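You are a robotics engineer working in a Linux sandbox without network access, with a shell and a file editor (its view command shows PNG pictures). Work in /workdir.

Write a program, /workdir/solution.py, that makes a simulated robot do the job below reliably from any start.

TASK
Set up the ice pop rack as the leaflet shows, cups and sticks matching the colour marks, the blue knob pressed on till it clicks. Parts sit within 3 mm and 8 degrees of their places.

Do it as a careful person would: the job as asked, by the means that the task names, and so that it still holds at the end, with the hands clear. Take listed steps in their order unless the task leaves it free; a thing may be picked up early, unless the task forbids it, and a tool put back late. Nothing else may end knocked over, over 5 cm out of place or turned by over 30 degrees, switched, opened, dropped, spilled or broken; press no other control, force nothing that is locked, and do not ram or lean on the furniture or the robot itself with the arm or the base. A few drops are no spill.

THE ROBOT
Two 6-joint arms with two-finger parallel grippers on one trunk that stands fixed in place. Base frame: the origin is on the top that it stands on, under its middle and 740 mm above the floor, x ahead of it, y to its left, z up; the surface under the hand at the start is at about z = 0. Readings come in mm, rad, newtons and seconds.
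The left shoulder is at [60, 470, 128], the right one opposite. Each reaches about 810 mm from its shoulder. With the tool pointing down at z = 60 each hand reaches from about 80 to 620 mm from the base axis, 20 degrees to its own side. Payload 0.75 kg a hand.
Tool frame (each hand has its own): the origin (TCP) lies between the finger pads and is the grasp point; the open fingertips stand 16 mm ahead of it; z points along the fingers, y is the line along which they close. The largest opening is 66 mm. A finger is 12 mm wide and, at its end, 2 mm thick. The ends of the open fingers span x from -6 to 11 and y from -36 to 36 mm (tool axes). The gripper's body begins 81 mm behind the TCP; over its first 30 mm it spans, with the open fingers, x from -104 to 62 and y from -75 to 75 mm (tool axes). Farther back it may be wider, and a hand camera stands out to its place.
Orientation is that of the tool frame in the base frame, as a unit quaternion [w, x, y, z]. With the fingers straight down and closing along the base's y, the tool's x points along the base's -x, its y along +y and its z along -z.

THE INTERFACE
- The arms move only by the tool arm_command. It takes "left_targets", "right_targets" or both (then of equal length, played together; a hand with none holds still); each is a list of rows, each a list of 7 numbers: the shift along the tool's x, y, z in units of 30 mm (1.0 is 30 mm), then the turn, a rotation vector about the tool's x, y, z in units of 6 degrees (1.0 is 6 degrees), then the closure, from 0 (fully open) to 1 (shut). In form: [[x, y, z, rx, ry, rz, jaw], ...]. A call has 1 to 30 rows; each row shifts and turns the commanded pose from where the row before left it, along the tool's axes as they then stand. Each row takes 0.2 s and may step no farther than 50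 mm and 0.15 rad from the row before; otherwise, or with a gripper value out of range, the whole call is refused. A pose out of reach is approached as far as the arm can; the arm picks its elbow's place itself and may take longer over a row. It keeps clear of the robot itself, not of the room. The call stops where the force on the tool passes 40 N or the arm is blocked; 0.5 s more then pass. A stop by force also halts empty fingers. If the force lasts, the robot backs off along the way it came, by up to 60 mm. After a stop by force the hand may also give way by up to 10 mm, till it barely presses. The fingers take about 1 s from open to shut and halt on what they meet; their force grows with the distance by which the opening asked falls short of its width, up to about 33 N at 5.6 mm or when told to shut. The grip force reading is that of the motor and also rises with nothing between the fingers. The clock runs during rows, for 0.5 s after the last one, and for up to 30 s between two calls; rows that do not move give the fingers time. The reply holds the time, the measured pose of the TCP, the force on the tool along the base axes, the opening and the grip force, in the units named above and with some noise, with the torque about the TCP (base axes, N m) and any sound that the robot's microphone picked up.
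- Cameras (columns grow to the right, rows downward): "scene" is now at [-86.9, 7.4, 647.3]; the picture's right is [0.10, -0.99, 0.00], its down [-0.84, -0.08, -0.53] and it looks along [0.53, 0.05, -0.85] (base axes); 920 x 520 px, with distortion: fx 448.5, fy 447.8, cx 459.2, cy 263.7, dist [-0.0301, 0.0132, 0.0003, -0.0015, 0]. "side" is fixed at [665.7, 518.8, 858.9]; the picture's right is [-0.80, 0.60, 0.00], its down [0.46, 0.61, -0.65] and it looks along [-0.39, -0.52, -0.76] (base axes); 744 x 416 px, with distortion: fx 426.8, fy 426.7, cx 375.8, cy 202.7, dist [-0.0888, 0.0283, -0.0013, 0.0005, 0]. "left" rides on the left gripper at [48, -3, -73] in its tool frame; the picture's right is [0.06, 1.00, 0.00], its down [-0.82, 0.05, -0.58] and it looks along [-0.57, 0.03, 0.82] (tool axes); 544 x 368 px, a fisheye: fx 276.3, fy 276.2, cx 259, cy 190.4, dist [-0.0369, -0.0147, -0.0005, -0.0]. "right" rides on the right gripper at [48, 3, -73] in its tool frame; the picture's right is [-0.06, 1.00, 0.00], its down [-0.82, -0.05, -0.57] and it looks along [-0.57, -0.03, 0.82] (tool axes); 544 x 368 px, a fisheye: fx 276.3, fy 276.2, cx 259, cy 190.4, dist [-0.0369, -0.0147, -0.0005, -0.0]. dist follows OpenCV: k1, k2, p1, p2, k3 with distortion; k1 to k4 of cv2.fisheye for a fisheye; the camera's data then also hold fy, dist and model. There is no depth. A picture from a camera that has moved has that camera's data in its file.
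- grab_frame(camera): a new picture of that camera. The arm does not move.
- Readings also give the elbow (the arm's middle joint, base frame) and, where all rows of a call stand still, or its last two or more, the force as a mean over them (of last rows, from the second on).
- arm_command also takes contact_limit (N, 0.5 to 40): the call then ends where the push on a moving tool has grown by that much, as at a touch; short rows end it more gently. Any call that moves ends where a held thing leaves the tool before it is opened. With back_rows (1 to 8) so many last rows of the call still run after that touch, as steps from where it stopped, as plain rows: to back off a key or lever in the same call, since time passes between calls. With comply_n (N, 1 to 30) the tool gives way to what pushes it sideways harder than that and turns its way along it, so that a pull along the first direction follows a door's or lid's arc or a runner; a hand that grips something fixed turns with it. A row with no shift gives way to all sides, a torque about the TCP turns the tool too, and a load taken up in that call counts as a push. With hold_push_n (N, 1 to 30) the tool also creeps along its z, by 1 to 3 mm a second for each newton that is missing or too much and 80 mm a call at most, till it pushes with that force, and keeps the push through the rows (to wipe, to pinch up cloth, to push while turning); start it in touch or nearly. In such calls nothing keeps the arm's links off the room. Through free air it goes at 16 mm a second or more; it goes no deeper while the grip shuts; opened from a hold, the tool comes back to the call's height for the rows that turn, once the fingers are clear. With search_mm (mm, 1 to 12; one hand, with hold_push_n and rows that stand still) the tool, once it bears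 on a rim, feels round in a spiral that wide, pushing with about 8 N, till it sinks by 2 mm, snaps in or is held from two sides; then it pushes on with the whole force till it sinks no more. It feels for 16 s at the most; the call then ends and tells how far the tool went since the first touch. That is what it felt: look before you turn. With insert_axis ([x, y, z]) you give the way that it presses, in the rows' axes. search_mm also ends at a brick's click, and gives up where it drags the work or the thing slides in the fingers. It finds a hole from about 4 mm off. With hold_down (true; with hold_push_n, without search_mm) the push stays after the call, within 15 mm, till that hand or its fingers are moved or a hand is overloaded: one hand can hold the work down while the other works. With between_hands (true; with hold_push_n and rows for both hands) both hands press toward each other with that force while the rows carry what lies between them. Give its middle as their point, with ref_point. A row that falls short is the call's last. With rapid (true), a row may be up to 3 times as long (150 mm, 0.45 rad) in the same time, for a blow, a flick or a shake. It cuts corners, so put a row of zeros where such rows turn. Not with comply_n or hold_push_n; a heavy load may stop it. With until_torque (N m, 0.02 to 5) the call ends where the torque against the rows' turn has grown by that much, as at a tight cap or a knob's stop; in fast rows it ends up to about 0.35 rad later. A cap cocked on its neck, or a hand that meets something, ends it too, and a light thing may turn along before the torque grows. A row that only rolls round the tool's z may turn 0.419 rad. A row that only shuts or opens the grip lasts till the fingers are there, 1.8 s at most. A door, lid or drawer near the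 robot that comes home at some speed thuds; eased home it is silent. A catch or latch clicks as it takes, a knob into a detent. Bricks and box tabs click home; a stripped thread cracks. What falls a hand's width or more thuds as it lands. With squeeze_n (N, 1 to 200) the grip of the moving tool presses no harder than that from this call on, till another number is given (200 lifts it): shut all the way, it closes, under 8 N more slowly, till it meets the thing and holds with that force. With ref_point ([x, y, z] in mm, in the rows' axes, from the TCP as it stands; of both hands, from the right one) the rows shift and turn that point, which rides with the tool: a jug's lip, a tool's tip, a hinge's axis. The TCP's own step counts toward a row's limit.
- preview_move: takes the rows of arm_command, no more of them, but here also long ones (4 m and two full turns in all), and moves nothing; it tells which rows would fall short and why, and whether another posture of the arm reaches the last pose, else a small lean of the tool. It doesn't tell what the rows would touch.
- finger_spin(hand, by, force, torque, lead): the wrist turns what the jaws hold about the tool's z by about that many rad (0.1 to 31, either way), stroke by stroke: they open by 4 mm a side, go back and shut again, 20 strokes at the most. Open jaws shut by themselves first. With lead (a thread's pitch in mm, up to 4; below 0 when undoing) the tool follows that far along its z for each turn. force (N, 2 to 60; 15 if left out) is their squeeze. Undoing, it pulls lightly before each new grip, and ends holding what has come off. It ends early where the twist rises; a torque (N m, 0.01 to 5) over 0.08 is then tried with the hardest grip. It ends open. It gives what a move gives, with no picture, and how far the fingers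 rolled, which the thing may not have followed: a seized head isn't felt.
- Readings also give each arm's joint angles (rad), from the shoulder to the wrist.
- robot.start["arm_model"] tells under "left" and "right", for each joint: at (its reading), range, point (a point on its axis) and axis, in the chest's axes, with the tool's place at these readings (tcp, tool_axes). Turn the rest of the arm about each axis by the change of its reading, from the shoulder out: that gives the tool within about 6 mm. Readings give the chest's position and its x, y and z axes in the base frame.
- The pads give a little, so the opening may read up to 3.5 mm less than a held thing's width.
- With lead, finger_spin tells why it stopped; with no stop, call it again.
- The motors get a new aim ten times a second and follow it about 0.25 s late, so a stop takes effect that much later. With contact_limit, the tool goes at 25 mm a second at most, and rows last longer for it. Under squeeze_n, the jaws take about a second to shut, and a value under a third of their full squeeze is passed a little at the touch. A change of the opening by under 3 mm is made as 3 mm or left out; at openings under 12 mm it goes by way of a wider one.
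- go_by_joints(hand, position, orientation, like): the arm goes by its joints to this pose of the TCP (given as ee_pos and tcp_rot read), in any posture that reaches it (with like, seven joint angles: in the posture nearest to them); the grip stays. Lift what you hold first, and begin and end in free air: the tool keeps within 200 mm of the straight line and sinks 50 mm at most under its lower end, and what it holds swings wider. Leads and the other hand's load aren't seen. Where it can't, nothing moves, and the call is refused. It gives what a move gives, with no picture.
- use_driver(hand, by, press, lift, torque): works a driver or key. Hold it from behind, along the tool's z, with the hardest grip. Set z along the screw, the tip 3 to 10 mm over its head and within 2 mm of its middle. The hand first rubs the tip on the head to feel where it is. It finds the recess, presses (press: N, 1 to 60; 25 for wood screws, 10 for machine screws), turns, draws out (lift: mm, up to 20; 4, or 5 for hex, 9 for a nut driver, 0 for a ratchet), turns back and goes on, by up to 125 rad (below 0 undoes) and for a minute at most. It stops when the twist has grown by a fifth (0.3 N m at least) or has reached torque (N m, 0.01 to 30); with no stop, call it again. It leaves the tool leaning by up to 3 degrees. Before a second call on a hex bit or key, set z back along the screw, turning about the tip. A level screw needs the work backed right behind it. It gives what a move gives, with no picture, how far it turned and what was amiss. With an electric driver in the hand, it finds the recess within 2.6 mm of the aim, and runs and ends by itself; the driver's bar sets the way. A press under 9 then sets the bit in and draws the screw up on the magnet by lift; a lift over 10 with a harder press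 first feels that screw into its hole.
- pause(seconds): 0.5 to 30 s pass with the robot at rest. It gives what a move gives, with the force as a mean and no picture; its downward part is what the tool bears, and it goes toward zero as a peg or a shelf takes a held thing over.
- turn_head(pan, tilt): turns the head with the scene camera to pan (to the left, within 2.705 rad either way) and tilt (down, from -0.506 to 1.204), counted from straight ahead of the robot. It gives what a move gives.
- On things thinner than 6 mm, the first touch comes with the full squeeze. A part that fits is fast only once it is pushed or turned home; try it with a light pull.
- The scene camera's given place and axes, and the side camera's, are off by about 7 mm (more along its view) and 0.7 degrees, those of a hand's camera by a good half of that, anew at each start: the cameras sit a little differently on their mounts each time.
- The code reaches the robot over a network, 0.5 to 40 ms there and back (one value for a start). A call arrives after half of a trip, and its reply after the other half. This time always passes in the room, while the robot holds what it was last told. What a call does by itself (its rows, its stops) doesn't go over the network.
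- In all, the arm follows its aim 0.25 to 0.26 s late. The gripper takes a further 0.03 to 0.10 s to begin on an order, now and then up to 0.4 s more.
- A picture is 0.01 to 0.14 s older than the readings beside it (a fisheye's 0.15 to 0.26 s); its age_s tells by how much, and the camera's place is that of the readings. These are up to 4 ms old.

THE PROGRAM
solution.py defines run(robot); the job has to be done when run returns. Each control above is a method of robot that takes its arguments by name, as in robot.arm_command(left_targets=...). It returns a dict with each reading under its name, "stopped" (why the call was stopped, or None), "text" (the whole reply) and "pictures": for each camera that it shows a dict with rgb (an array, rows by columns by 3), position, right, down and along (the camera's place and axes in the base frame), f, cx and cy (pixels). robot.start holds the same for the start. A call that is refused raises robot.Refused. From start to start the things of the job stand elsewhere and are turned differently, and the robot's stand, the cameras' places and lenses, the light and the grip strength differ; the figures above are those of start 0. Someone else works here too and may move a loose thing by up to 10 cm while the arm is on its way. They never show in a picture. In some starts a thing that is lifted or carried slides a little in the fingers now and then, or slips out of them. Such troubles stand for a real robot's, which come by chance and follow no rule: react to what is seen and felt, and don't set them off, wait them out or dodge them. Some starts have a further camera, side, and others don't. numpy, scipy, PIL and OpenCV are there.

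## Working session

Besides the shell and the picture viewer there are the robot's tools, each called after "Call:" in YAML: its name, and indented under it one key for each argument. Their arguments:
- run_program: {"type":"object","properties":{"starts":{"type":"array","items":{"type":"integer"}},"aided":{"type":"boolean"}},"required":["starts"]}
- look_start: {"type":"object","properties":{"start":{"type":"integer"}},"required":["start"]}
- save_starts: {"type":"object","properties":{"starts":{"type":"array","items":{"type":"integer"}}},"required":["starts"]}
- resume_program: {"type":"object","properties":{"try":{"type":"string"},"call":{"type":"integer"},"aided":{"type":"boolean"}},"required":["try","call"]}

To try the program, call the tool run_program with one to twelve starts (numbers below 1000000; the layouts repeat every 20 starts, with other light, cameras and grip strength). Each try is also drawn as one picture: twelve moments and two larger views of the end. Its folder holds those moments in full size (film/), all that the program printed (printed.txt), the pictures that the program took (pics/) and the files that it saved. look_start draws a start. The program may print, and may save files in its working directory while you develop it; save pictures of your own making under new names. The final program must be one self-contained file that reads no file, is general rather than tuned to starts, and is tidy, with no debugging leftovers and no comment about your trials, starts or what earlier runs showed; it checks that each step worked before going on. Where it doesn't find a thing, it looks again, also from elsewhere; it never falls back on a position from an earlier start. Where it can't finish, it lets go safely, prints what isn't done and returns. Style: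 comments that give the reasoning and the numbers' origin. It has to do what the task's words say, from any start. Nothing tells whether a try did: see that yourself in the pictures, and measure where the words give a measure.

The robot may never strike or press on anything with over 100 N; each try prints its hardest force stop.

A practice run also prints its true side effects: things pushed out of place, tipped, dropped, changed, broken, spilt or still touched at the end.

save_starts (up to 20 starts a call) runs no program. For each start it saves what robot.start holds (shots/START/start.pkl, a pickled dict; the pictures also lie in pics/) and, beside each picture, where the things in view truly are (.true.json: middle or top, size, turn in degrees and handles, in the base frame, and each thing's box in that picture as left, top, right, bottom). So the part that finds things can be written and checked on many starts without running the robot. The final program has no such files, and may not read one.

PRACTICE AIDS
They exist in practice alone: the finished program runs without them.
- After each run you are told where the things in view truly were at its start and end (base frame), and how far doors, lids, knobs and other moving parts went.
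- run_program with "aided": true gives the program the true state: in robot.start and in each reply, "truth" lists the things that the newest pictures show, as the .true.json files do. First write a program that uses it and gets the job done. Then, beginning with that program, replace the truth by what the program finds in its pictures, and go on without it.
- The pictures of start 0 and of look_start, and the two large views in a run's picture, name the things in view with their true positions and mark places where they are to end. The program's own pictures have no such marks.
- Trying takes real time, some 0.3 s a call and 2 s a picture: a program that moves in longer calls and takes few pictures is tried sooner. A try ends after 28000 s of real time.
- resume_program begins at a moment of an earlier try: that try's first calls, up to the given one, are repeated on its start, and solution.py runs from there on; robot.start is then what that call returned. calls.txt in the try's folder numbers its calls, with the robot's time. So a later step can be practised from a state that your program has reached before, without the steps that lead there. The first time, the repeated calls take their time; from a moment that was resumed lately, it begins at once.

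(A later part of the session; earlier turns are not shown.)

```bash
cd /workdir; cat src/80_job*
```

```text
# ---------------------------------------------------------------- the job

Seat = collections.namedtuple("Seat", "kind colour y z")   # where a part's top ends up, in the rack's frame


def tool_pose(at, camera_side, lean):
    """The tool pointing down with its camera toward a heading, and leaning that way."""
    return pose(at, rot_z(camera_side) @ rot_x(np.pi) @ rot_y(-lean))


class Job:
    def __init__(self, robot):
        self.robot, self.world = robot, World()
        self.arms = [Arm(robot, hand) for hand in SIDES]
        self.head_error = np.eye(4)
        self.handled, self.trail = None, None   # the part last gone for, and where it last was

    # ---- looking and getting about

    def look(self, arm=None):
        """A picture from an arm's camera, or from the head's."""
        camera = arm.hand if arm else "scene"
        covers = [(STAND, np.eye(4))] + [b for other in self.arms if other is not arm for b in other.bodies()]
        if arm:
            covers.append((fingers(round(arm.opening), 1.0), arm.tool))
        view = View(self.robot.grab_frame(camera=camera)["pictures"][camera], covers)
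        view.T = arm.tool @ arm.mount if arm else view.T @ self.head_error
        return view

    def obstacles(self, arm):
        return self.world.bodies() + [(STAND, np.eye(4))] + [b for other in self.arms if other is not arm for b in other.bodies()]

    def travel(self, arm, goal, opening=None):
        """Take an arm to these joint angles, with the other one parked. Gives whether it got there."""
        if goal is not PARKED:
            for other in self.arms:
                if other is not arm:
                    self.park(other)
        for _ in range(3):
            path = way_between(arm, goal, max(opening or 0, arm.opening), self.obstacles(arm))
            if path is None:
                note("no way")  #D
                return False
            if opening is not None:
                arm.jaw = 1 - opening / WIDEST
            if arm.follow(path):
                return True
        return False

    def park(self, arm):
        if np.abs(arm.q - PARKED).max() > 0.15 and not self.travel(arm, PARKED):
            raise Unfinished(f"the {arm.hand} arm finds no free way back")

    def can_stand(self, arm, tool, room):
        q = joints_for(arm.hand, tool)
        bodies = arm_bodies(arm.hand, q, WIDEST)[:3]
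        return (leeway(q) > 0.1 and lowest(bodies) > 110 and self.world.is_indoors(tool)
                and clearance(bodies, self.obstacles(arm), room) >= room)

    # ---- getting to know the table and the robot

    def find_fixtures(self):
        """Find the rack and the leaflet, turning the head where they don't show."""
        world = self.world
        for head in (None, (0.0, 1.0), (0.4, 0.95), (-0.4, 0.95), (0.0, 0.75)):
            if head:
                self.robot.turn_head(pan=head[0], tilt=head[1])
            view = self.look()
            world.find_table(view)
            if world.find_rack(view) and world.find_leaflet(view):
                return view
        raise Unfinished("the rack or its leaflet is not to be seen")

    def calibrate(self, scene):
        """The readings are off by some degrees in each joint, and each camera sits a little off its mount.
        The fingers show how a hand's camera sits, and the rack, seen from three sides by each, shows the rest."""
        world, sightings = self.world, []
        guess = np.r_[world.rack.T[:2, 3], heading(world.rack.T[:, 0])]

        def errors(x):
            rack = pose((x[0], x[1], DECK), rot_z(x[2]))
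            found = [miss(tool_at(arm.hand, angles + x[3:].reshape(2, 6)[self.arms.index(arm)]) @ arm.mount,
                          rack @ inv(seen), (0, 0, 100)) / np.repeat([0.8, 0.005], 3) for arm, angles, seen in sightings]
            return np.r_[(x[:3] - guess) / (12, 12, 0.015), x[3:] / np.tile(np.repeat([0.012, 0.04], 3), 2), *found]

        for arm in self.arms:
            side, shots = SIDES[arm.hand], []
            for at, camera_side, lean, opening in (((0, 150, 125), 90, 10, 66), ((-90, 90, 125), 170, 5, 50),
                                                   ((0, 70, 120), 90, 35, 34)):
                tool = world.rack.T @ tool_pose(np.multiply(at, (1, side, 1)), side * camera_side * DEG, lean * DEG)
                inward = unit((shoulder(arm.hand) - tool[:3, 3]) * (1, 1, 0))
                tool = next((T for by in range(0, 240, 20) if self.can_stand(arm, T := shifted(tool, by * inward), 30)), None)
                if tool is not None and self.travel(arm, joints_for(arm.hand, tool), opening):
                    shots.append((self.look(arm), arm.angles, arm.opening))
            nominal = arm.mount
            found = search_and_fit(lambda d: [Sight(view, blade, inv(nominal @ nudge(d)) @ pose((0, s * opening / 2, 0)), [], "dark")
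                                              for view, _, opening in shots for s, blade in FINGER_BLADES.items()],
                                   [2.2, 2.2, 4, 0.004, 0.004, 0.004])
            arm.mount = nominal @ nudge(found.x)
            note("mount", arm.hand, found.x * [1, 1, 1, 57, 57, 57], np.array(found.shares))  #D
            for view, angles, opening in shots:
                tool = tool_at(arm.hand, angles + arm.offsets)
                view.T = tool @ arm.mount
                covers = [(fingers(round(opening), 1.0), tool)]
                known = any(a is arm for a, _, _ in sightings)
                found = search_and_fit(lambda d: [sight(view, RACK.shape, world.rack.T, covers, camera=view.T @ nudge(d))],
                                       np.repeat([4, 0.015] if known else [9, 0.04], 3), 4000, 6)
                note("rack", found.x * [1, 1, 1, 57, 57, 57], found.shares[0])  #D
                show("cal", [sight(view, RACK.shape, world.rack.T, covers, camera=view.T @ nudge(found.x))])  #D
                if found.shares[0] > 0.55:
                    sightings.append((arm, angles, inv(view.T @ nudge(found.x)) @ world.rack.T))
                    x = least_squares(errors, np.r_[guess, np.zeros(12)], loss="soft_l1", f_scale=2).x
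                    world.rack.T = pose((x[0], x[1], DECK), rot_z(x[2]))
                    self.arms[0].offsets, self.arms[1].offsets = x[3:].reshape(2, 6)
            if not any(a is arm for a, _, _ in sightings):
                raise Unfinished(f"the {arm.hand} hand's camera doesn't make out the rack")
        note("offsets", x[:2], x[2:] / DEG, "\n", errors(x)[15:].reshape(-1, 6))  #D
        found = search_and_fit(lambda d: [sight(scene, RACK.shape, world.rack.T, scene.covers, camera=scene.T @ nudge(d))],
                               [5, 5, 9, 0.008, 0.008, 0.008])
        self.head_error = nudge(found.x)
        note("head", found.x * [1, 1, 1, 57, 57, 57], found.shares)  #D
        scene = View(scene.picture, scene.covers)
        scene.T = scene.T @ self.head_error
        world.find_table(scene)
        world.find_leaflet(scene)
        return scene

    def survey(self):
        for arm in self.arms:
            self.park(arm)
        view = self.look()
        self.world.update(view)
        show_world("survey", self.world, view)  #D
        return view

    def unseen(self, view, points):
        """Which points a picture doesn't show."""
        own = apply(inv(view.T), points)
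        hidden = ~view.shows(view.lens(own), 15) | (own[:, 2] < 20) | (norm(own, axis=1) > (380 if view.fisheye else np.inf))
        for shape, T in view.covers + self.world.bodies():
            back = inv(T)
            hidden[~hidden] = shape.hides(apply(back, view.T[:3, 3]), apply(back, points[~hidden]))
        return hidden

    def hunt(self, wanted):
        """Look for missing things with the head, then with the hands: where one was lost, and where the head can't see."""
        world, view = self.world, self.survey()
        if all(t.T is not None for t in wanted):
            return
        grid = np.array(list(itertools.product(range(-40, 720, 22), range(-700, 701, 22), [8.0])))
        grid = grid[(world.inside_table(grid) > 30) & (STAND.distance(grid) > 10)]
        for shape, T in world.bodies():
            grid = grid[shape.distance(apply(inv(T), grid)) > 6]
        behind, aside = apply(inv(world.leaflet.T), grid)[:, :2].T
        grid = grid[behind < np.where(np.abs(aside) < 210, 0, 150)]
        worth = 0.05 + self.unseen(view, grid)
        if self.handled in wanted:
            worth *= 1 + 8 * np.exp(-(norm(grid[:, :2] - self.trail[:2], axis=1) / 150) ** 2)
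        lens, rng = self.look(self.arms[0]), np.random.default_rng(len(grid))
        for _ in range(14):
            options = []
            for target in rng.choice(grid, 150, p=worth / worth.sum()):
                arm = self.arms[rng.integers(2)]
                tool = tool_pose((0, 0, 0), rng.uniform(-np.pi, np.pi), rng.uniform(-35, 25) * DEG)
                # The clearest part of a hand's picture lies 15 degrees off the fingers' way, beside their tips.
                sightline = tool[:3, :3] @ (-0.26, 0, 0.97)
                tool[:3, 3] = target - rng.uniform(220, 280) * sightline - tool[:3, :3] @ arm.mount[:3, 3]
                if self.can_stand(arm, tool, 25):
                    lens.T, lens.covers = tool @ arm.mount, [(fingers(WIDEST), tool)]
                    options.append((worth @ self.unseen(lens, grid), arm, tool))
            _, arm, tool = min(options, key=lambda o: o[0], default=(0, None, None))
            if arm and self.travel(arm, joints_for(arm.hand, tool), WIDEST):
                view = self.look(arm)
                world.update(view, 400)
                show_world("hunt", world, view)  #D
                if all(t.T is not None for t in wanted):
                    return
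                worth[~self.unseen(view, grid)] *= 0.15

    # ---- taking and putting

    def take(self, thing, carry):
        """Look at a part from close by, and lift it. Gives False, with empty hands, where it is not as planned."""
        world, arm, grasp = self.world, carry.arm, carry.grasp
        planned = carry.tool @ inv(grasp.tool)
        view = self.look(arm)
        world.seek(view, thing)
        show_world("hover", world, view, thing)  #D
        for back, slack in ((22, 20), (0, 6)):
            if thing.T is None:
                break
            T = thing.kind.nearest(thing.T, planned)
            tool, (far, turn) = T @ grasp.tool, gap(T, planned)
            note("seen off by", as_nudge(inv(planned) @ T) * [1, 1, 1, 57, 57, 57])  #D
            if far > slack or turn > 20 * DEG or room_for(arm, tool, grasp.opening, world.bodies([thing])) < -1:
                break
            planned = T
            if back:
                arm.glide(backed_off(tool, back))
                view = self.look(arm)
                world.recheck(view, thing)
                show_world("near", world, view, thing)  #D
                continue
            arm.trim(backed_off(tool, 20), PAD, (1.5, 1.5, 4, 0.03, 0.03, 0.03))
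            arm.feel(tool, 7)
            note("at grasp", miss(arm.tool, tool, PAD) * [1, 1, 1, 57, 57, 57])  #D
            if norm(miss(arm.tool, tool, PAD)[:3]) < 5 and arm.trim(tool, PAD, (2.5, 2.5, 1.5, 0.05, 0.05, 0.05)):
                arm.set_jaws(0)
                note("width", arm.opening, miss(arm.tool, tool, PAD) * [1, 1, 1, 57, 57, 57])  #D
                # The pads give, so the opening reads about 1.2 mm less than the width.
                if abs(arm.opening + 1.2 - grasp.width) < 3:
                    # Shutting centres the part between the fingers and squares it to them.
                    d = as_nudge(inv(arm.tool) @ tool) * (1, 0, 1, 0, 1, 0)
                    rise = Place(world, thing, T).rise
                    arm.load, arm.grip, arm.width = thing, nudge(d) @ inv(grasp.tool), arm.opening
                    thing.T, thing.held, thing.home = None, True, None
                    arm.glide(shifted(arm.tool, (rise + 4) * UP), 10)
                    return True
                arm.set_jaws(grasp.opening)
        if gap(arm.tool, backed_off(carry.tool, STANDOFF))[0] > 15:
            arm.glide(backed_off(arm.tool, 40))
        return False

    def see_grip(self, arm, view):
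        """Measure how the part sits in the fingers; it may have slid or swung."""
        thing, about = arm.load, apply(inv(arm.grip), PAD)
        covers = view.covers[-1:] + [(t.kind.shape, t.T) for t in (self.world.rack, self.world.guide) if t.T is not None]

        def sights(d):
            return [sight(view, thing.kind.shape, arm.tool @ varied(arm.grip, d, about), covers, thing.colour)]

        # The knob is too short and round to show a small swing.
        near = fit(sights, [2.5, 1, 2.5, 0.025, 0.01 if thing.kind is KNOB else 0.08, 0.025], (10, 5, 3))
        wide = search_and_fit(sights, [5, 1, 6, 0.025, 0.25, 0.025], 1500, 2)
        found = wide if wide.shares[0] > near.shares[0] + 0.04 else near
        note("grip", found.x * [1, 1, 1, 57, 57, 57], near.shares[0], wide.shares[0])  #D
        if found.shares[0] > 0.3:
            arm.grip = varied(arm.grip, found.x, about)
        view.covers.append((thing.kind.hull, arm.tool @ arm.grip))

    def see_holder(self, arm, view, holder, seat):
        """Where a hand's picture puts a seat of the rack or the guide, or None. What is left of the arm's error
        cancels that way, since the held part is measured in the same picture."""
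        shape = GUIDE_HOLES if holder.kind is GUIDE else holder.kind.shape
        covers, about = self.world.covers(view, [holder]), apply(inv(holder.T), seat[:3, 3])
        T = shifted(holder.T, arm.drift)
        found = fit(lambda d: [sight(view, shape, varied(T, d, about), covers)], [2.5, 2.5, 1.5, 0.012, 0.012, 0.012], (8, 4, 3))
        note("holder", (found.x + np.r_[arm.drift, 0, 0, 0]) * [1, 1, 1, 57, 57, 57], found.shares[0], np.diag(found.spread)[:3] ** 0.5)  #D
        self.last = sight(view, shape, varied(T, found.x, about), covers)  #D
        if found.shares[0] < 0.35 or np.diag(found.spread)[:2].max() > 1:
            return None
        seen = varied(shifted(seat, arm.drift), found.x, (0, 0, 0))
        arm.drift = arm.drift + 0.3 * found.x[:3]
        return seen

    def insert(self, arm, place, nominal):
        """Line the held part up over its seat by sight, and feel it down. Gives whether it went in."""
        kind = arm.load.kind
        entry, foot = ENTRIES[kind], -2 * kind.hull.half[2] * UP
        hover, seat = entry.height + 5, shifted(nominal, arm.drift)

        def look_again():
            nonlocal seat
            view = self.look(arm)
            self.see_grip(arm, view)
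            seen = self.see_holder(arm, view, place.holder, nominal)
            show("aim", [self.last, sight(view, arm.load.kind.shape, arm.tool @ arm.grip, view.covers[-2:-1], arm.load.colour)])  #D
            seat = seat if seen is None else seen

        def tool_for(z):
            return seat @ pose((*aside, z)) @ inv(arm.grip)

        def height():
            return (apply(inv(seat) @ arm.tool @ arm.grip, foot) - foot)[2]

        def astray():
            note("error", miss(arm.tool, tool_for(hover), apply(arm.grip, foot)) * [1, 1, 1, 57, 57, 57])  #D
            return np.abs(miss(arm.tool, tool_for(hover), apply(arm.grip, foot)) / entry.tolerance).max()

        # The guide hides the whole rack under it, so the rack is looked at past its side.
        over = arm.tool
        if kind is GUIDE:
            arm.glide(shifted(over, -50 * nominal[:3, 0]))
        look_again()
        if kind is GUIDE:
            arm.glide(over)
        steps, end = [(0, 0), (0, 1), (0, -1), (1, 0), (-1, 0), (0, 2), (0, -2)], 6 if kind is KNOB else 0
        for _ in range(len(steps)):
            aside = np.multiply(steps[0], entry.play)
            if room_for(arm, tool_for(0), arm.width + 6, place.others) < -1 or not arm.glide(tool_for(hover), 10):
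                return False
            for _ in range(3):
                arm.trim(tool_for(hover), apply(arm.grip, foot), entry.tolerance)
                look_again()
                if astray() < 1.5:
                    break
            # Short strides where it enters and where it lands. The knob stops short: it has to be pressed.
            for goal, stride in ((max(entry.height - 8, end + 2), 4), (end + 8, 12), (end, 4)):
                if height() > goal + 1 and not arm.feel(tool_for(goal), stride):
                    break
                note("down", apply(inv(seat) @ arm.tool @ arm.grip, foot) - foot, arm.reply[arm.hand + "_contact_force"])  #D
            if height() > end + 4:
                note("held back", apply(inv(seat) @ arm.tool @ arm.grip, foot) - foot, arm.reply[arm.hand + "_contact_force"])  #D
                look_again()   # it may be home all the same, if it has slid down in the fingers
            if height() < end + 4:
                return True
            if height() > entry.height - 8:
                steps.pop(0)
            arm.glide(shifted(arm.tool, (hover - height()) * UP), 10)
        return False

    def set_down(self, arm, T):
        """Put the held part on the table, after a look at the spot. Gives whether it got there."""
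        world, view = self.world, self.look(arm)
        self.see_grip(arm, view)
        world.update(view, 260)
        if (clearance([(arm.load.kind.hull, T)], world.bodies([world.battens]), 5) < 5
                or room_for(arm, T @ inv(arm.grip), arm.width + 6, world.bodies()) < 0
                or not arm.glide(shifted(T, 8 * UP) @ inv(arm.grip))):
            return False
        arm.trim(shifted(T, 8 * UP) @ inv(arm.grip), PAD, (5, 5, 3, 0.025, 0.025, 0.1))
        arm.feel(shifted(T, -4 * UP) @ inv(arm.grip), 3, 4)
        note("set down", (arm.tool @ arm.grip)[2, 3] - T[2, 3])  #D
        return True

    def let_go(self, arm):
        thing, arm.load = arm.load, None
        thing.T, thing.held = arm.tool @ arm.grip, False
        self.trail = thing.middle
        arm.set_jaws(arm.width + 15)
        arm.glide(backed_off(arm.tool, STANDOFF - 10), 8)

    def put(self, arm, place, T):
        """Take the held part to a place and let go of it there. Gives False, still holding it, where that fails."""
        thing, over = arm.load, shifted(T, (place.rise + 8) * UP)
        if not self.travel(arm, joints_for(arm.hand, over @ inv(arm.grip))):
            return False
        arm.clicked = False
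        if not (self.insert(arm, place, T) if place.holder else self.set_down(arm, T)):
            return False
        locks = place.holder and thing.kind is KNOB
        if locks:
            arm.press(35)   # short of the robot's stop at 40 N, after which it would back off and pull at the knob
        self.let_go(arm)
        if locks and not arm.clicked:
            # The knob may have slid in the grip; the shut fingertips can't slide past its top.
            start = arm.tool
            tips = pose(T[:3, 3] + 8 * UP - start[:3, :3] @ PAD, start[:3, :3])
            arm.set_jaws(0)
            arm.glide(shifted(tips, 10 * UP))
            arm.trim(shifted(tips, 10 * UP), PAD, (1.5, 1.5, 3, 0.05, 0.05, 0.05))
            arm.feel(shifted(tips, -4 * UP), 4)
            arm.press(40)
            arm.glide(start)
        return True

    def put_aside(self, arm, origin):
        """Put the held part where its grip allows, so that it can be taken anew."""
        options = [(place.penalty + awkwardness(arm.hand, T @ inv(arm.grip), place.rise), place, T)
                   for place in stopovers(self.world, arm.load, True) + origin for T in place.kind.alike(place.T)]
        roomy = ((place, T) for cost, place, T in sorted(options, key=lambda o: o[0])
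                 if cost < np.inf and room_for(arm, T @ inv(arm.grip), arm.width + 15, place.others) > 1)
        if not any(self.put(arm, place, T) for place, T in itertools.islice(roomy, 3)):
            raise Unfinished(f"there is no place to put {arm.load} down")

    def check(self, arm, thing, seat):
        """See whether a part sits in its seat. The seats centre the parts, so one that is off is far off."""
        world, view = self.world, self.look(arm)
        nominal = self.seat_pose(seat)
        thing.T = nominal
        seen = self.see_holder(arm, view, world.guide if seat.kind is GUIDE else self.holder(seat), nominal)
        if seat.kind is GUIDE:
            T, there = seen, nominal
        else:
            there = shifted(nominal, arm.drift) if seen is None else seen
            T, share = world.refine(view, thing.kind, there, thing.colour, [thing])
            show("check", [self.last, sight(view, thing.kind.shape, T, world.covers(view, [thing]), thing.colour)])  #D
            note("share", share)  #D
            T = T if share > 0.4 else None
        if T is not None and (seat.kind is not KNOB or arm.clicked):
            # One picture tells a thing's distance far less well than its direction.
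            off, sightline = T[:3, 3] - there[:3, 3], unit(there[:3, 3] - view.T[:3, 3])
            note("check", thing, off, norm(np.cross(off, sightline)), off @ sightline, gap(there, thing.kind.nearest(T, there))[1] / DEG)  #D
            if norm(np.cross(off, sightline)) < 3 and abs(off @ sightline) < 7 and gap(there, thing.kind.nearest(T, there))[1] < 8 * DEG:
                thing.home = seat
                return True
        note("CHECK FAILED")  #D
        world.update(view, 260)
        return False

    # ---- the leaflet's steps

    def seat_pose(self, seat):
        if seat.kind in (KNOB, STICK):
            return self.world.guide.T @ pose((0, seat.y, seat.z - 20))
        return self.world.rack.T @ pose((0, seat.y, seat.z))

    def holder(self, seat):
        return self.world.guide if seat.kind in (KNOB, STICK) else self.world.rack

    def seats(self):
        """In the leaflet's order: cups on the left, then on the right, guide, knob, sticks on the left, then on the right."""
        marks = list(zip(self.world.marks, SLOTS))
        return ([Seat(CUP, colour, y, 12) for colour, y in marks] + [Seat(GUIDE, "pale", 0, 20), Seat(KNOB, "blue", 0, 46)]
                + [Seat(STICK, colour, y, 48) for colour, y in marks])

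    def open_seats(self):
        return [seat for seat in self.seats() if all(t.home != seat for t in self.world.loose)]

    def work_on(self, seat):
        """Carry a part one stage toward a seat."""
        world = self.world
        things = [t for t in world.loose if (t.kind, t.colour) == seat[:2] and not t.home]
        if missing := [t for t in things if t.T is None]:
            self.hunt(missing)
        # Of two like parts, one that is on its way goes first, else the one farther to the seat's side.
        known = sorted((t for t in things if t.T is not None), key=lambda t: (t is not self.handled, -t.middle[1] * seat.y))
        for thing in known:
            if route := best_route(world, self.arms, thing, Place(world, thing, self.seat_pose(seat), self.holder(seat))):
                break
        else:
            raise Unfinished(f"no grasp takes {things[0]} to its place" if known else f"{things[0]} is not to be found")
        note("=====", thing, thing.middle, seat.y, [(c.arm.hand, c.grasp.width, round(c.grasp.lean / DEG), round(float(c.cost), 1)) for c in route])  #D
        self.handled, self.trail = thing, thing.middle
        carry, arm = route[0], route[0].arm
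        if not self.travel(arm, joints_for(arm.hand, backed_off(carry.tool, STANDOFF)), carry.grasp.opening):
            world.setbacks.append(carry.tool)
            self.survey()
            return
        if gap(thing.T, self.seat_pose(seat))[0] < 12 and self.check(arm, thing, seat):
            return
        origin = [Place(world, thing, carry.tool @ inv(carry.grasp.tool))] * (thing.kind is GUIDE)
        with self.minding_slips(arm):
            if not self.take(thing, carry):
                world.setbacks.append(carry.tool)
            elif not self.put(arm, carry.place, carry.end):
                world.setbacks.append(carry.end @ carry.grasp.tool)
                self.put_aside(arm, origin)
            elif len(route) == 1:
                self.check(arm, thing, seat)

    @contextlib.contextmanager
    def minding_slips(self, arm):
        try:
            yield
        except Slipped:
            note("SLIPPED", arm.reply["text"].split("time_s")[0], arm.tool[:3, 3])  #D
            arm.load.held, arm.load = False, None
            self.trail = arm.tool[:3, 3]
            arm.glide(shifted(arm.tool, 30 * UP))
            self.survey()

    def get_ready(self):
        if dev_resume(self): return  #D
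        for arm in self.arms:
            self.park(arm)
        scene = self.find_fixtures()
        self.world.update(scene)
        scene = self.calibrate(scene)
        for thing in self.world.loose:
            thing.T = None
        self.world.update(scene)
        show_world("survey", self.world, scene)  #D

    def review(self):
        """With the hands out of the way, see with the head that the knob and the sticks still show over the guide."""
        view = self.survey()
        for thing in self.world.loose:
            if thing.kind in (KNOB, STICK):
                pixels = view.pixels(apply(thing.T, box(-4, 4, -3, 3, -6, 0)))
                note("review", thing, sample(view.paint(thing.colour), pixels[None]).mean())  #D
                if view.shows(pixels).all() and sample(view.paint(thing.colour), pixels[None]).mean() < 0.3:
                    thing.home = None

    def work(self):
        self.get_ready()
        tries = collections.Counter()
        while seats := self.open_seats():
            dev_dump(self)  #D
            if not tries[seats[0]]:
                self.world.setbacks = []
            tries[seats[0]] += 1
            if tries[seats[0]] > 16:
                raise Unfinished(f"16 tries did not get the {seats[0].kind.name} into its place")
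            self.work_on(seats[0])
            if not self.open_seats():
                self.review()

    def withdraw(self):
        """Put down whatever is held, at the worst on what lies under it, and get the hands clear."""
        for arm in sorted(self.arms, key=lambda a: a.load is None):
            with contextlib.suppress(Unfinished, self.robot.Refused), self.minding_slips(arm):
                if arm.load:
                    self.put_aside(arm, [])
            with contextlib.suppress(Unfinished, self.robot.Refused), self.minding_slips(arm):
                if arm.load:
                    arm.feel(shifted(arm.tool, -lowest(arm.bodies()) * UP), 6, 4)
                    self.let_go(arm)
                self.park(arm)


def run(robot):
    robot = dev_begin(robot)  #D
    job = Job(robot)
    try:
        job.work()
        print("The rack is set up.")
    except (Unfinished, robot.Refused) as trouble:
        job.withdraw()
        left = [str(t) for t in job.world.pops + [job.world.guide, job.world.knob] if not t.home]
        print(f"Not finished: {trouble}. Not in place: {', '.join(left)}.")
    finally:  #D
        dev_end(job)  #D
```

```bash
cd /workdir; cat src/00* src/10* src/20* src/25* src/27*
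```

```text
"""Set up the ice pop rack."""
import collections
import contextlib
import functools
import itertools

import cv2
import numpy as np
from numpy.linalg import norm
from scipy.optimize import least_squares
from scipy.spatial import ConvexHull
from scipy.spatial.transform import Rotation

# ---------------------------------------------------------------- geometry
# Poses are 4 x 4 matrices, lengths mm, angles rad.

DEG = np.pi / 180
UP = np.array([0.0, 0.0, 1.0])


def rot_x(a):
    c, s = np.cos(a), np.sin(a)
    return np.array([[1, 0, 0], [0, c, -s], [0, s, c]])


def rot_y(a):
    c, s = np.cos(a), np.sin(a)
    return np.array([[c, 0, s], [0, 1, 0], [-s, 0, c]])


def rot_z(a):
    c, s = np.cos(a), np.sin(a)
    return np.array([[c, -s, 0], [s, c, 0], [0, 0, 1]])


def pose(p=(0, 0, 0), R=None):
    T = np.eye(4)
    T[:3, 3] = p
    if R is not None:
        T[:3, :3] = R
    return T


def inv(T):
    return pose(-T[:3, :3].T @ T[:3, 3], T[:3, :3].T)


def apply(T, points):
    return np.asarray(points, float) @ T[:3, :3].T + T[:3, 3]


def shifted(T, by):
    return pose(T[:3, 3] + by, T[:3, :3])


def nudge(d):
    """The pose of a shift d[:3] with a rotation vector d[3:]."""
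    return pose(d[:3], cv2.Rodrigues(np.array(d[3:6], float))[0])


def as_nudge(T):
    return np.r_[T[:3, 3], Rotation.from_matrix(T[:3, :3]).as_rotvec()]


def gap(A, B):
    """Distance and angle between two poses."""
    d = as_nudge(inv(A) @ B)
    return norm(d[:3]), norm(d[3:])


def between(A, B, share):
    return A @ nudge(share * as_nudge(inv(A) @ B))


def unit(v):
    v = np.asarray(v, float)
    return v / np.maximum(norm(v, axis=-1, keepdims=True), 1e-12)


def wrap(a, period=2 * np.pi):
    return (a + period / 2) % period - period / 2


def heading(v):
    return np.arctan2(v[1], v[0])


def tilt(T):
    return np.arccos(np.clip(T[2, 2], -1, 1))


# ---------------------------------------------------------------- shapes

def box(x0, x1, y0, y1, z0, z1):
    return np.array(list(itertools.product((x0, x1), (y0, y1), (z0, z1))), float)


def taper(*levels):
    """Corners of stacked centred rectangles, each given as (z, size along x, size along y)."""
    return np.array([[i * a / 2, j * b / 2, z] for z, a, b in levels for i in (-1, 1) for j in (-1, 1)], float)


def turned(*levels, at=(0, 0), sides=32):
    """Corners of a turned body, each level given as (z, radius)."""
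    a = np.arange(sides) * 2 * np.pi / sides
    return np.vstack([np.c_[at[0] + r * np.cos(a), at[1] + r * np.sin(a), np.full(sides, z)] for z, r in levels])


def rounded(corners, radius):
    """Corners of the convex body that reaches `radius` beyond the given one on all sides."""
    ball = turned(*[(radius * np.sin(a), radius * np.cos(a)) for a in np.arange(-90, 91, 30) * DEG], sides=12)
    points = (corners[:, None] + ball).reshape(-1, 3).round(6)
    return points[ConvexHull(points).vertices]


def pierced_plate(width, length, z0, z1, holes):
    """Boxes that make up a plate with a row of holes, each given as (y, size along x, size along y)."""
    boxes, y0 = [], -length / 2
    for y, a, b in sorted(holes):
        boxes += [box(-width / 2, width / 2, y0, y - b / 2, z0, z1),
                  box(-width / 2, -a / 2, y - b / 2, y + b / 2, z0, z1),
                  box(a / 2, width / 2, y - b / 2, y + b / 2, z0, z1)]
        y0 = y + b / 2
    return boxes + [box(-width / 2, width / 2, y0, length / 2, z0, z1)]


class Shape:
    """A union of convex pieces, with points along its edges to be matched with pictures."""

    def __init__(self, pieces, spacing=4.0):
        self.pieces = pieces
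        self.corners = np.vstack(pieces)
        hulls = [ConvexHull(p) for p in pieces]
        planes = [np.unique(h.equations.round(5), axis=0) for h in hulls]
        self.planes = np.vstack(planes)
        self.first = np.cumsum([0] + [len(p) for p in planes[:-1]])
        self.middle = (self.corners.min(0) + self.corners.max(0)) / 2
        self.half = self.corners.max(0) - self.middle
        self.radius = norm(self.corners - self.middle, axis=1).max()
        rows = []
        for k, hull in enumerate(hulls):
            for f, neighbours in enumerate(hull.neighbors):
                for opposite, g in enumerate(neighbours):
                    n1, n2 = hull.equations[f, :3], hull.equations[g, :3]
                    if f < g and n1 @ n2 < 0.9999:
                        a, b = hull.points[np.delete(hull.simplices[f], opposite)]
                        count = max(1, round(norm(b - a) / spacing))
                        rows += [np.r_[a + (b - a) * (i + 0.5) / count, (b - a) / count, n1, n2, k]
                                 for i in range(count)]
        rows = np.array(rows)
        # An edge that touches another piece is only a seam of the model.
        others = self.piece_distances(rows[:, :3])
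        others[np.arange(len(rows)), rows[:, 12].astype(int)] = np.inf
        self.piece_probes = [np.vstack([p, rows[rows[:, 12] == k][::3, :3]]) for k, p in enumerate(pieces)]
        self.rows = rows
        self.keep(others.min(1) > 0.02)
        self.probes = np.vstack([self.corners, self.points])

    def keep(self, chosen):
        self.rows = self.rows[chosen]
        self.points, self.steps, self.face1, self.face2 = (self.rows[:, i:i + 3] for i in (0, 3, 6, 9))
        self.sharp = (self.face1 * self.face2).sum(1) < 0.5
        self.outward = self.face1 + self.face2

    def piece_distances(self, points):
        return np.maximum.reduceat(points @ self.planes[:, :3].T + self.planes[:, 3], self.first, axis=1)

    def distance(self, points):
        """A lower bound of each point's distance from the shape; negative inside."""
        return self.piece_distances(points).min(1)

    def ray_entry(self, eye, rays):
        """For each ray and piece, the multiple of the ray at which it enters; inf for a miss."""
        slope = rays @ self.planes[:, :3].T
        slope[np.abs(slope) < 1e-9] = 1e-9
        t = -(self.planes[:, :3] @ eye + self.planes[:, 3]) / slope
        enter = np.maximum.reduceat(np.where(slope < 0, t, 0), self.first, axis=1)
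        leave = np.minimum.reduceat(np.where(slope > 0, t, np.inf), self.first, axis=1)
        return np.where(enter < leave, enter, np.inf)

    def hides(self, eye, points):
        rays = points - eye
        return self.ray_entry(eye, rays).min(1) < 1 - 0.6 / norm(rays, axis=1)

    def edges_seen_from(self, eye):
        """Indices of the edge points that show from there, and which of them lie on an outline."""
        front1 = ((eye - self.points) * self.face1).sum(1) > 0
        front2 = ((eye - self.points) * self.face2).sum(1) > 0
        outline = front1 != front2
        index = np.flatnonzero(outline | (self.sharp & front1))
        index = index[~self.hides(eye, self.points[index] + 0.05 * self.outward[index])]
        return index, outline[index]


def clearance(bodies, others, enough=30.0):
    """The least distance between two lists of (shape, pose), up to `enough`; negative where they overlap.
    Convex pieces can only meet where an edge of one meets the other, so points along the edges tell."""
    least = enough
    middles = np.array([B[:3, :3] @ b.middle + B[:3, 3] for b, B in others]).reshape(-1, 3)
    radii = np.array([b.radius for b, _ in others])
    for a, A in bodies:
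        for k in np.flatnonzero(norm(middles - apply(A, a.middle), axis=1) < radii + a.radius + least):
            b, B = others[k]
            for one, two, T in ((a, b, inv(B) @ A), (b, a, inv(A) @ B)):
                points = apply(T, one.probes)
                points = points[(np.abs(points - two.middle) < two.half + max(least, 0)).all(1)]
                if len(points):
                    least = min(least, two.distance(points).min())
    return least


# ---------------------------------------------------------------- the things of the job
# All sizes were measured in close pictures. A thing's frame lies in the middle of its top, with z up,
# x across the rack (away from the robot) and y along it.

SLOTS = (108, 70, 32, -32, -70, -108)   # y of the rack's and the guide's slots, from the robot's left
DECK = 74.0                             # height of the rack's deck


class Kind:
    """A kind of thing. `shape` has the edges that pictures show, `hull` is the plainer body used for outlines
    and clearances. `lies` lists the ways it can come to rest as (turn from upright, how unlikely that is);
    `spins` is the number of turns about z that leave it the same."""

    def __init__(self, name, pieces, hull=None, lies=((np.eye(3), 0),), spins=2, spacing=3.0):
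        self.name, self.lies, self.spins = name, lies, spins
        self.shape = Shape(pieces, spacing)
        self.hull = Shape(hull or pieces, 2 * spacing)

    def alike(self, T):
        """All the poses in which the thing looks as it does in T."""
        return [T @ pose(R=rot_z(2 * np.pi * i / self.spins)) for i in range(self.spins)]

    def nearest(self, T, other):
        """T spun about its own z so as to match the other pose best."""
        turn = heading(T[:3, :3].T @ other[:3, 0])
        return T @ pose(R=rot_z(turn if self.spins > 2 else turn - wrap(turn, 2 * np.pi / self.spins)))

    def resting(self, R, xy, level=0.0):
        """The pose turned by R with the middle over xy and the lowest point on that level."""
        T = pose(R=R)
        return shifted(T, np.r_[xy - apply(T, self.hull.middle)[:2], level - apply(T, self.hull.corners)[:, 2].min()])


def rack_pieces(sides):
    return (pierced_plate(68.2, 291.6, -4.2, 0, [(y, 45.9, 26) for y in SLOTS])
            + [box(-44.2, 44.2, -169.1, 169.1, -DECK, 3 - DECK)]
            + [box(-33.4, 33.4, s * 142, s * 145.8, 3 - DECK, -4.2) for s in (-1, 1)]
            + [turned((0, 4), (top - 5, 4), (top, 2.2), at=(0, y), sides=sides)
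               for y, top in ((0, 32), (134, 27.6), (-134, 27.6))]
            + [box(-34.7, -34.1, y - 14, y + 14, -14.2, 0) for y in SLOTS])


def rest_pieces(length, height, holes):
    return (pierced_plate(64.5, length, -6, 0, holes)
            + [box(-37.5, 37.5, s * length / 2, s * (length / 2 - 10), -height, -6) for s in (-1, 1)])


CUP_BODY = taper((-12, 43, 23.5), (-74, 37, 17))
STICK_BLADE = taper((-28, 10.8, 3.3), (-79, 10.8, 3.3), (-84, 4.7, 1.5))
KNOB_CAP = turned((0, 10.8), (-0.6, 12.3), (-2.2, 13), (-9.2, 13), (-10.8, 12.3), (-11.4, 10.8), sides=24)
# A lying cup rests on its flange and foot at 83 degrees, a lying knob on its cap and stem at 72.
CUP = Kind("cup", pierced_plate(52, 32, -12, 0, [(0, 39.5, 19)]) + [CUP_BODY],
           [box(-26, 26, -16, 16, -12, 0), CUP_BODY],
           [(np.eye(3), 0), (rot_x(83 * DEG), 1), (rot_y(83 * DEG), 1), (rot_x(np.pi), 2),
            (rot_x(25 * DEG), 2), (rot_y(25 * DEG), 2)], spacing=2.0)
STICK = Kind("stick", [rounded(box(-8.8, 8.8, -2.8, 2.8, -24.8, -3.2), 3.2), STICK_BLADE],
             [box(-12, 12, -6, 6, -28, 0), STICK_BLADE],
             [(rot_x(90 * DEG), 1), (rot_y(90 * DEG), 1.5), (rot_x(60 * DEG), 2.5), (rot_x(115 * DEG), 2.5)],
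             spacing=1.5)
KNOB = Kind("knob", [KNOB_CAP, turned((-11.4, 8.4), (-26, 8.4), sides=24)],
            [turned((0, 13), (-11.4, 13), sides=12), turned((-11.4, 8.4), (-26, 8.4), sides=12)],
            [(np.eye(3), 0), (rot_x(72 * DEG), 1), (rot_x(np.pi), 1)], spins=16, spacing=1.5)
GUIDE = Kind("guide", pierced_plate(56, 292, -8, 0, [(y, 12.3, 4.4) for y in SLOTS] + [(y, 9, 9) for y in (-134, 0, 134)]),
             [box(-28, 28, -146, 146, -8, 0)])
# On the rack the guide's sides can't be told from the deck's, white on white, so it is known by the rims of its holes.
GUIDE_HOLES = Shape(GUIDE.shape.pieces, 1.5)
GUIDE_HOLES.keep((np.abs(GUIDE_HOLES.points[:, 0]) < 10) & (GUIDE_HOLES.points[:, 2] > -0.1))
GUIDE_HOLES.outward[:, 2] = 0
RACK = Kind("rack", rack_pieces(32), rack_pieces(8), spins=1)
MARK = Kind("mark", [box(-35, -34.1, -14, 14, -14.2, 0)])
CUP_REST = Kind("cup rest", rest_pieces(188, 66, [(y, 47, 27) for y in (-62, 0, 62)]))
STICK_REST = Kind("stick rest", rest_pieces(168, 62, []))
BATTENS = Kind("battens", [box(-36, 36, -95, 95, -14, 0)])
# The leaflet is an A3 board that leans back by 30 degrees on a prop; its frame lies in the middle of its foot.
BOARD = [(x + d, y, z) for x, z in ((0, 0), (148, 257)) for y in (-210, 210) for d in (0, 0.5)]
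LEAFLET = Kind("leaflet", [np.array(BOARD)], [np.array(BOARD + [(200, -210, 0), (200, 210, 0)])], spins=1, spacing=8.0)

# The places that take a part upright: {holder: [(part, y, height of the part's top over the holder's)]}.
SOCKETS = {RACK: [(CUP, y, 12) for y in SLOTS] + [(GUIDE, 0, 20)],
           GUIDE: [(STICK, y, 28) for y in SLOTS] + [(KNOB, 0, 26)],
           CUP_REST: [(CUP, y, 12) for y in (-62, 0, 62)],
           STICK_REST: [(STICK, y, 28) for y in (-52, 0, 52)]}
# How a part goes in: from what height over its seat; how well it is lined up first, along and about the base axes;
# and the play at its foot across and along the rack, which is the step between tries where it won't go in.
Entry = collections.namedtuple("Entry", "height tolerance play")
ENTRIES = {CUP: Entry(62, (1.2, 1.2, 3, 0.02, 0.02, 0.02), (4.4, 4.5)),
           GUIDE: Entry(20, (0.7, 0.7, 2, 0.012, 0.03, 0.005), (2.3, 2.3)),
           KNOB: Entry(12, (0.7, 0.7, 2, 0.03, 0.03, 0.2), (2.1, 2.1)),
           STICK: Entry(56, (1, 0.3, 1.5, 0.03, 0.03, 0.03), (3.8, 1.4))}


# ---------------------------------------------------------------- the robot's body
# An arm is worked with six angles: waist, shoulder, elbow, forearm roll, wrist pitch and wrist roll.
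# Its lengths and limits are those of robot.start["arm_model"]; the outer sizes were measured in pictures.

SIDES = {"left": 1, "right": -1}
UPPER_ARM, FOREARM, HAND = np.array([60.0, 0.0, 300.0]), 300.0, 199.7
LOWEST = np.array([-2.9, -1.7, 0.3, -2.6, 0.25, -3.0])   # a little inside the stops, and off the straight
HIGHEST = np.array([2.9, 1.17, 2.95, 2.6, 2.15, 3.0])    # elbow and wrist, where the arm loses a direction
WIDEST = 66.0
PAD = np.array([3.9, 0.0, 15.4])                         # the middle of the fingertips in the tool's frame


def shoulder(hand):
    return np.array([60.0, 470.0 * SIDES[hand], 128.0])


def links(hand, q):
    """Poses of the waist, the upper arm, the forearm and the tool."""
    waist = pose(shoulder(hand), rot_z(q[0]))
    upper = waist @ pose(R=rot_y(q[1]))
    fore = upper @ pose(UPPER_ARM, rot_y(q[2]) @ rot_z(q[3]))
    return waist, upper, fore, fore @ pose((0, 0, FOREARM), rot_y(q[4]) @ rot_z(q[5])) @ pose((0, 0, HAND))


def tool_at(hand, q):
    return links(hand, q)[3]


def joints_for(hand, T):
    """The elbow-up angles that put the tool at T; out of reach, the elbow comes out straight."""
    wrist = T[:3, 3] - HAND * T[:3, 2] - shoulder(hand)
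    length, bend = norm(UPPER_ARM), np.arctan2(UPPER_ARM[0], UPPER_ARM[2])
    elbow = np.arccos(np.clip((wrist @ wrist - length ** 2 - FOREARM ** 2) / (2 * length * FOREARM), -1, 1))
    lean = np.arctan2(norm(wrist[:2]), wrist[2]) - np.arctan2(FOREARM * np.sin(elbow), length + FOREARM * np.cos(elbow))
    M = (rot_z(heading(wrist)) @ rot_y(lean + elbow)).T @ T[:3, :3]
    return np.array([heading(wrist), lean - bend, elbow + bend,
                     np.arctan2(M[1, 2], M[0, 2]), np.arccos(np.clip(M[2, 2], -1, 1)), np.arctan2(M[2, 1], -M[2, 0])])


def joints_read(hand, reading):
    turn = Rotation.from_quat(np.roll(reading[hand + "_tcp_rot"], -1))
    return joints_for(hand, pose(reading[hand + "_ee_pos"], turn.as_matrix()))


def leeway(q):
    """The angle left to the nearest joint limit."""
    return min((q - LOWEST).min(), (HIGHEST - q).min())


def finger(side, opening=0.0, pad=0.0):
    """A finger in the tool's frame. The fingers toe in: their tips meet first."""
    levels = ((15.4 + pad, (-1.1 - pad, 8.9 + pad), (-pad, 1.4 + pad)),
              (-40.0, (-21.2 - pad, 19.5 + pad), (5.5 - pad, 26.7 + pad)))
    return np.array([(x, side * (y + opening / 2), z) for z, xs, ys in levels for x in xs for y in ys])


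def finger_root(side, opening):
    levels = ((-38, (-22, 21), (4.5, 28)), (-50, (-27, 33), (5, 33)), (-72, (-30, 35), (7, 40)))
    return np.array([(x, side * (y + opening / 2), z) for z, xs, ys in levels for x in xs for y in ys])


@functools.cache
def fingers(opening, pad=0.0):
    return Shape([finger(s, opening, pad) for s in (-1, 1)] + [finger_root(s, opening) for s in (-1, 1)], 5)


def finger_blade(side):
    """A shut finger with only those edges that the real one has."""
    shape = Shape([finger(side)], 3)
    shape.keep(shape.points[:, 2] > -38)
    return shape


FINGER_BLADES = {s: finger_blade(s) for s in (-1, 1)}
# The rail, the motor and wrist, the unused camera on its bracket, and the hand camera; each 4 mm too big.
PALM = Shape([box(-36, 29, -79, 79, -115, -72), box(-42, 42, -44, 44, -235, -111),
              box(-108, -30, -26, 26, -135, -74), box(25, 66, -12, 12, -100, -62)], 12)
WAIST_BODY = Shape([box(-45, 45, -62, 62, -50, 40)], 20)
UPPER_BODY = Shape([box(-28, 28, -45, 45, 0, 270), box(-28, 90, -45, 45, 255, 335)], 20)
FOREARM_BODY = Shape([box(-30, 30, -45, 45, -25, 325)], 20)
# The arms' feet with their supply boxes, and the head's pole, which leans back.
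STAND = Shape([p for y in (-470, 470) for p in (turned((0, 112), (22, 112), at=(60, y), sides=8),
                                               turned((22, 78), (85, 66), at=(60, y), sides=8),
                                               box(-170, -20, y - 60, y + 60, 0, 65))]
              + [turned((0, 54), (25, 54), (70, 40), sides=12),
                 np.vstack([box(-28, 28, -24, 24, 50, 51), box(-135, -100, -18, 18, 500, 501)])], 12)


def camera_mount(hand):
    """The hand camera's nominal pose in the tool's frame, as the task gives it."""
    s = SIDES[hand]
    return pose([47.8, -2.85 * s, -73.3], Rotation.from_euler("xyz", [-35.05, 0, 90 - 3.45 * s], degrees=True).as_matrix())


def arm_bodies(hand, q, opening):
    """The arm as (shape, pose) pairs, from the fingers inward."""
    waist, upper, fore, tool = links(hand, q)
    return [(fingers(round(opening)), tool), (PALM, tool), (FOREARM_BODY, fore), (UPPER_BODY, upper), (WAIST_BODY, waist)]
```

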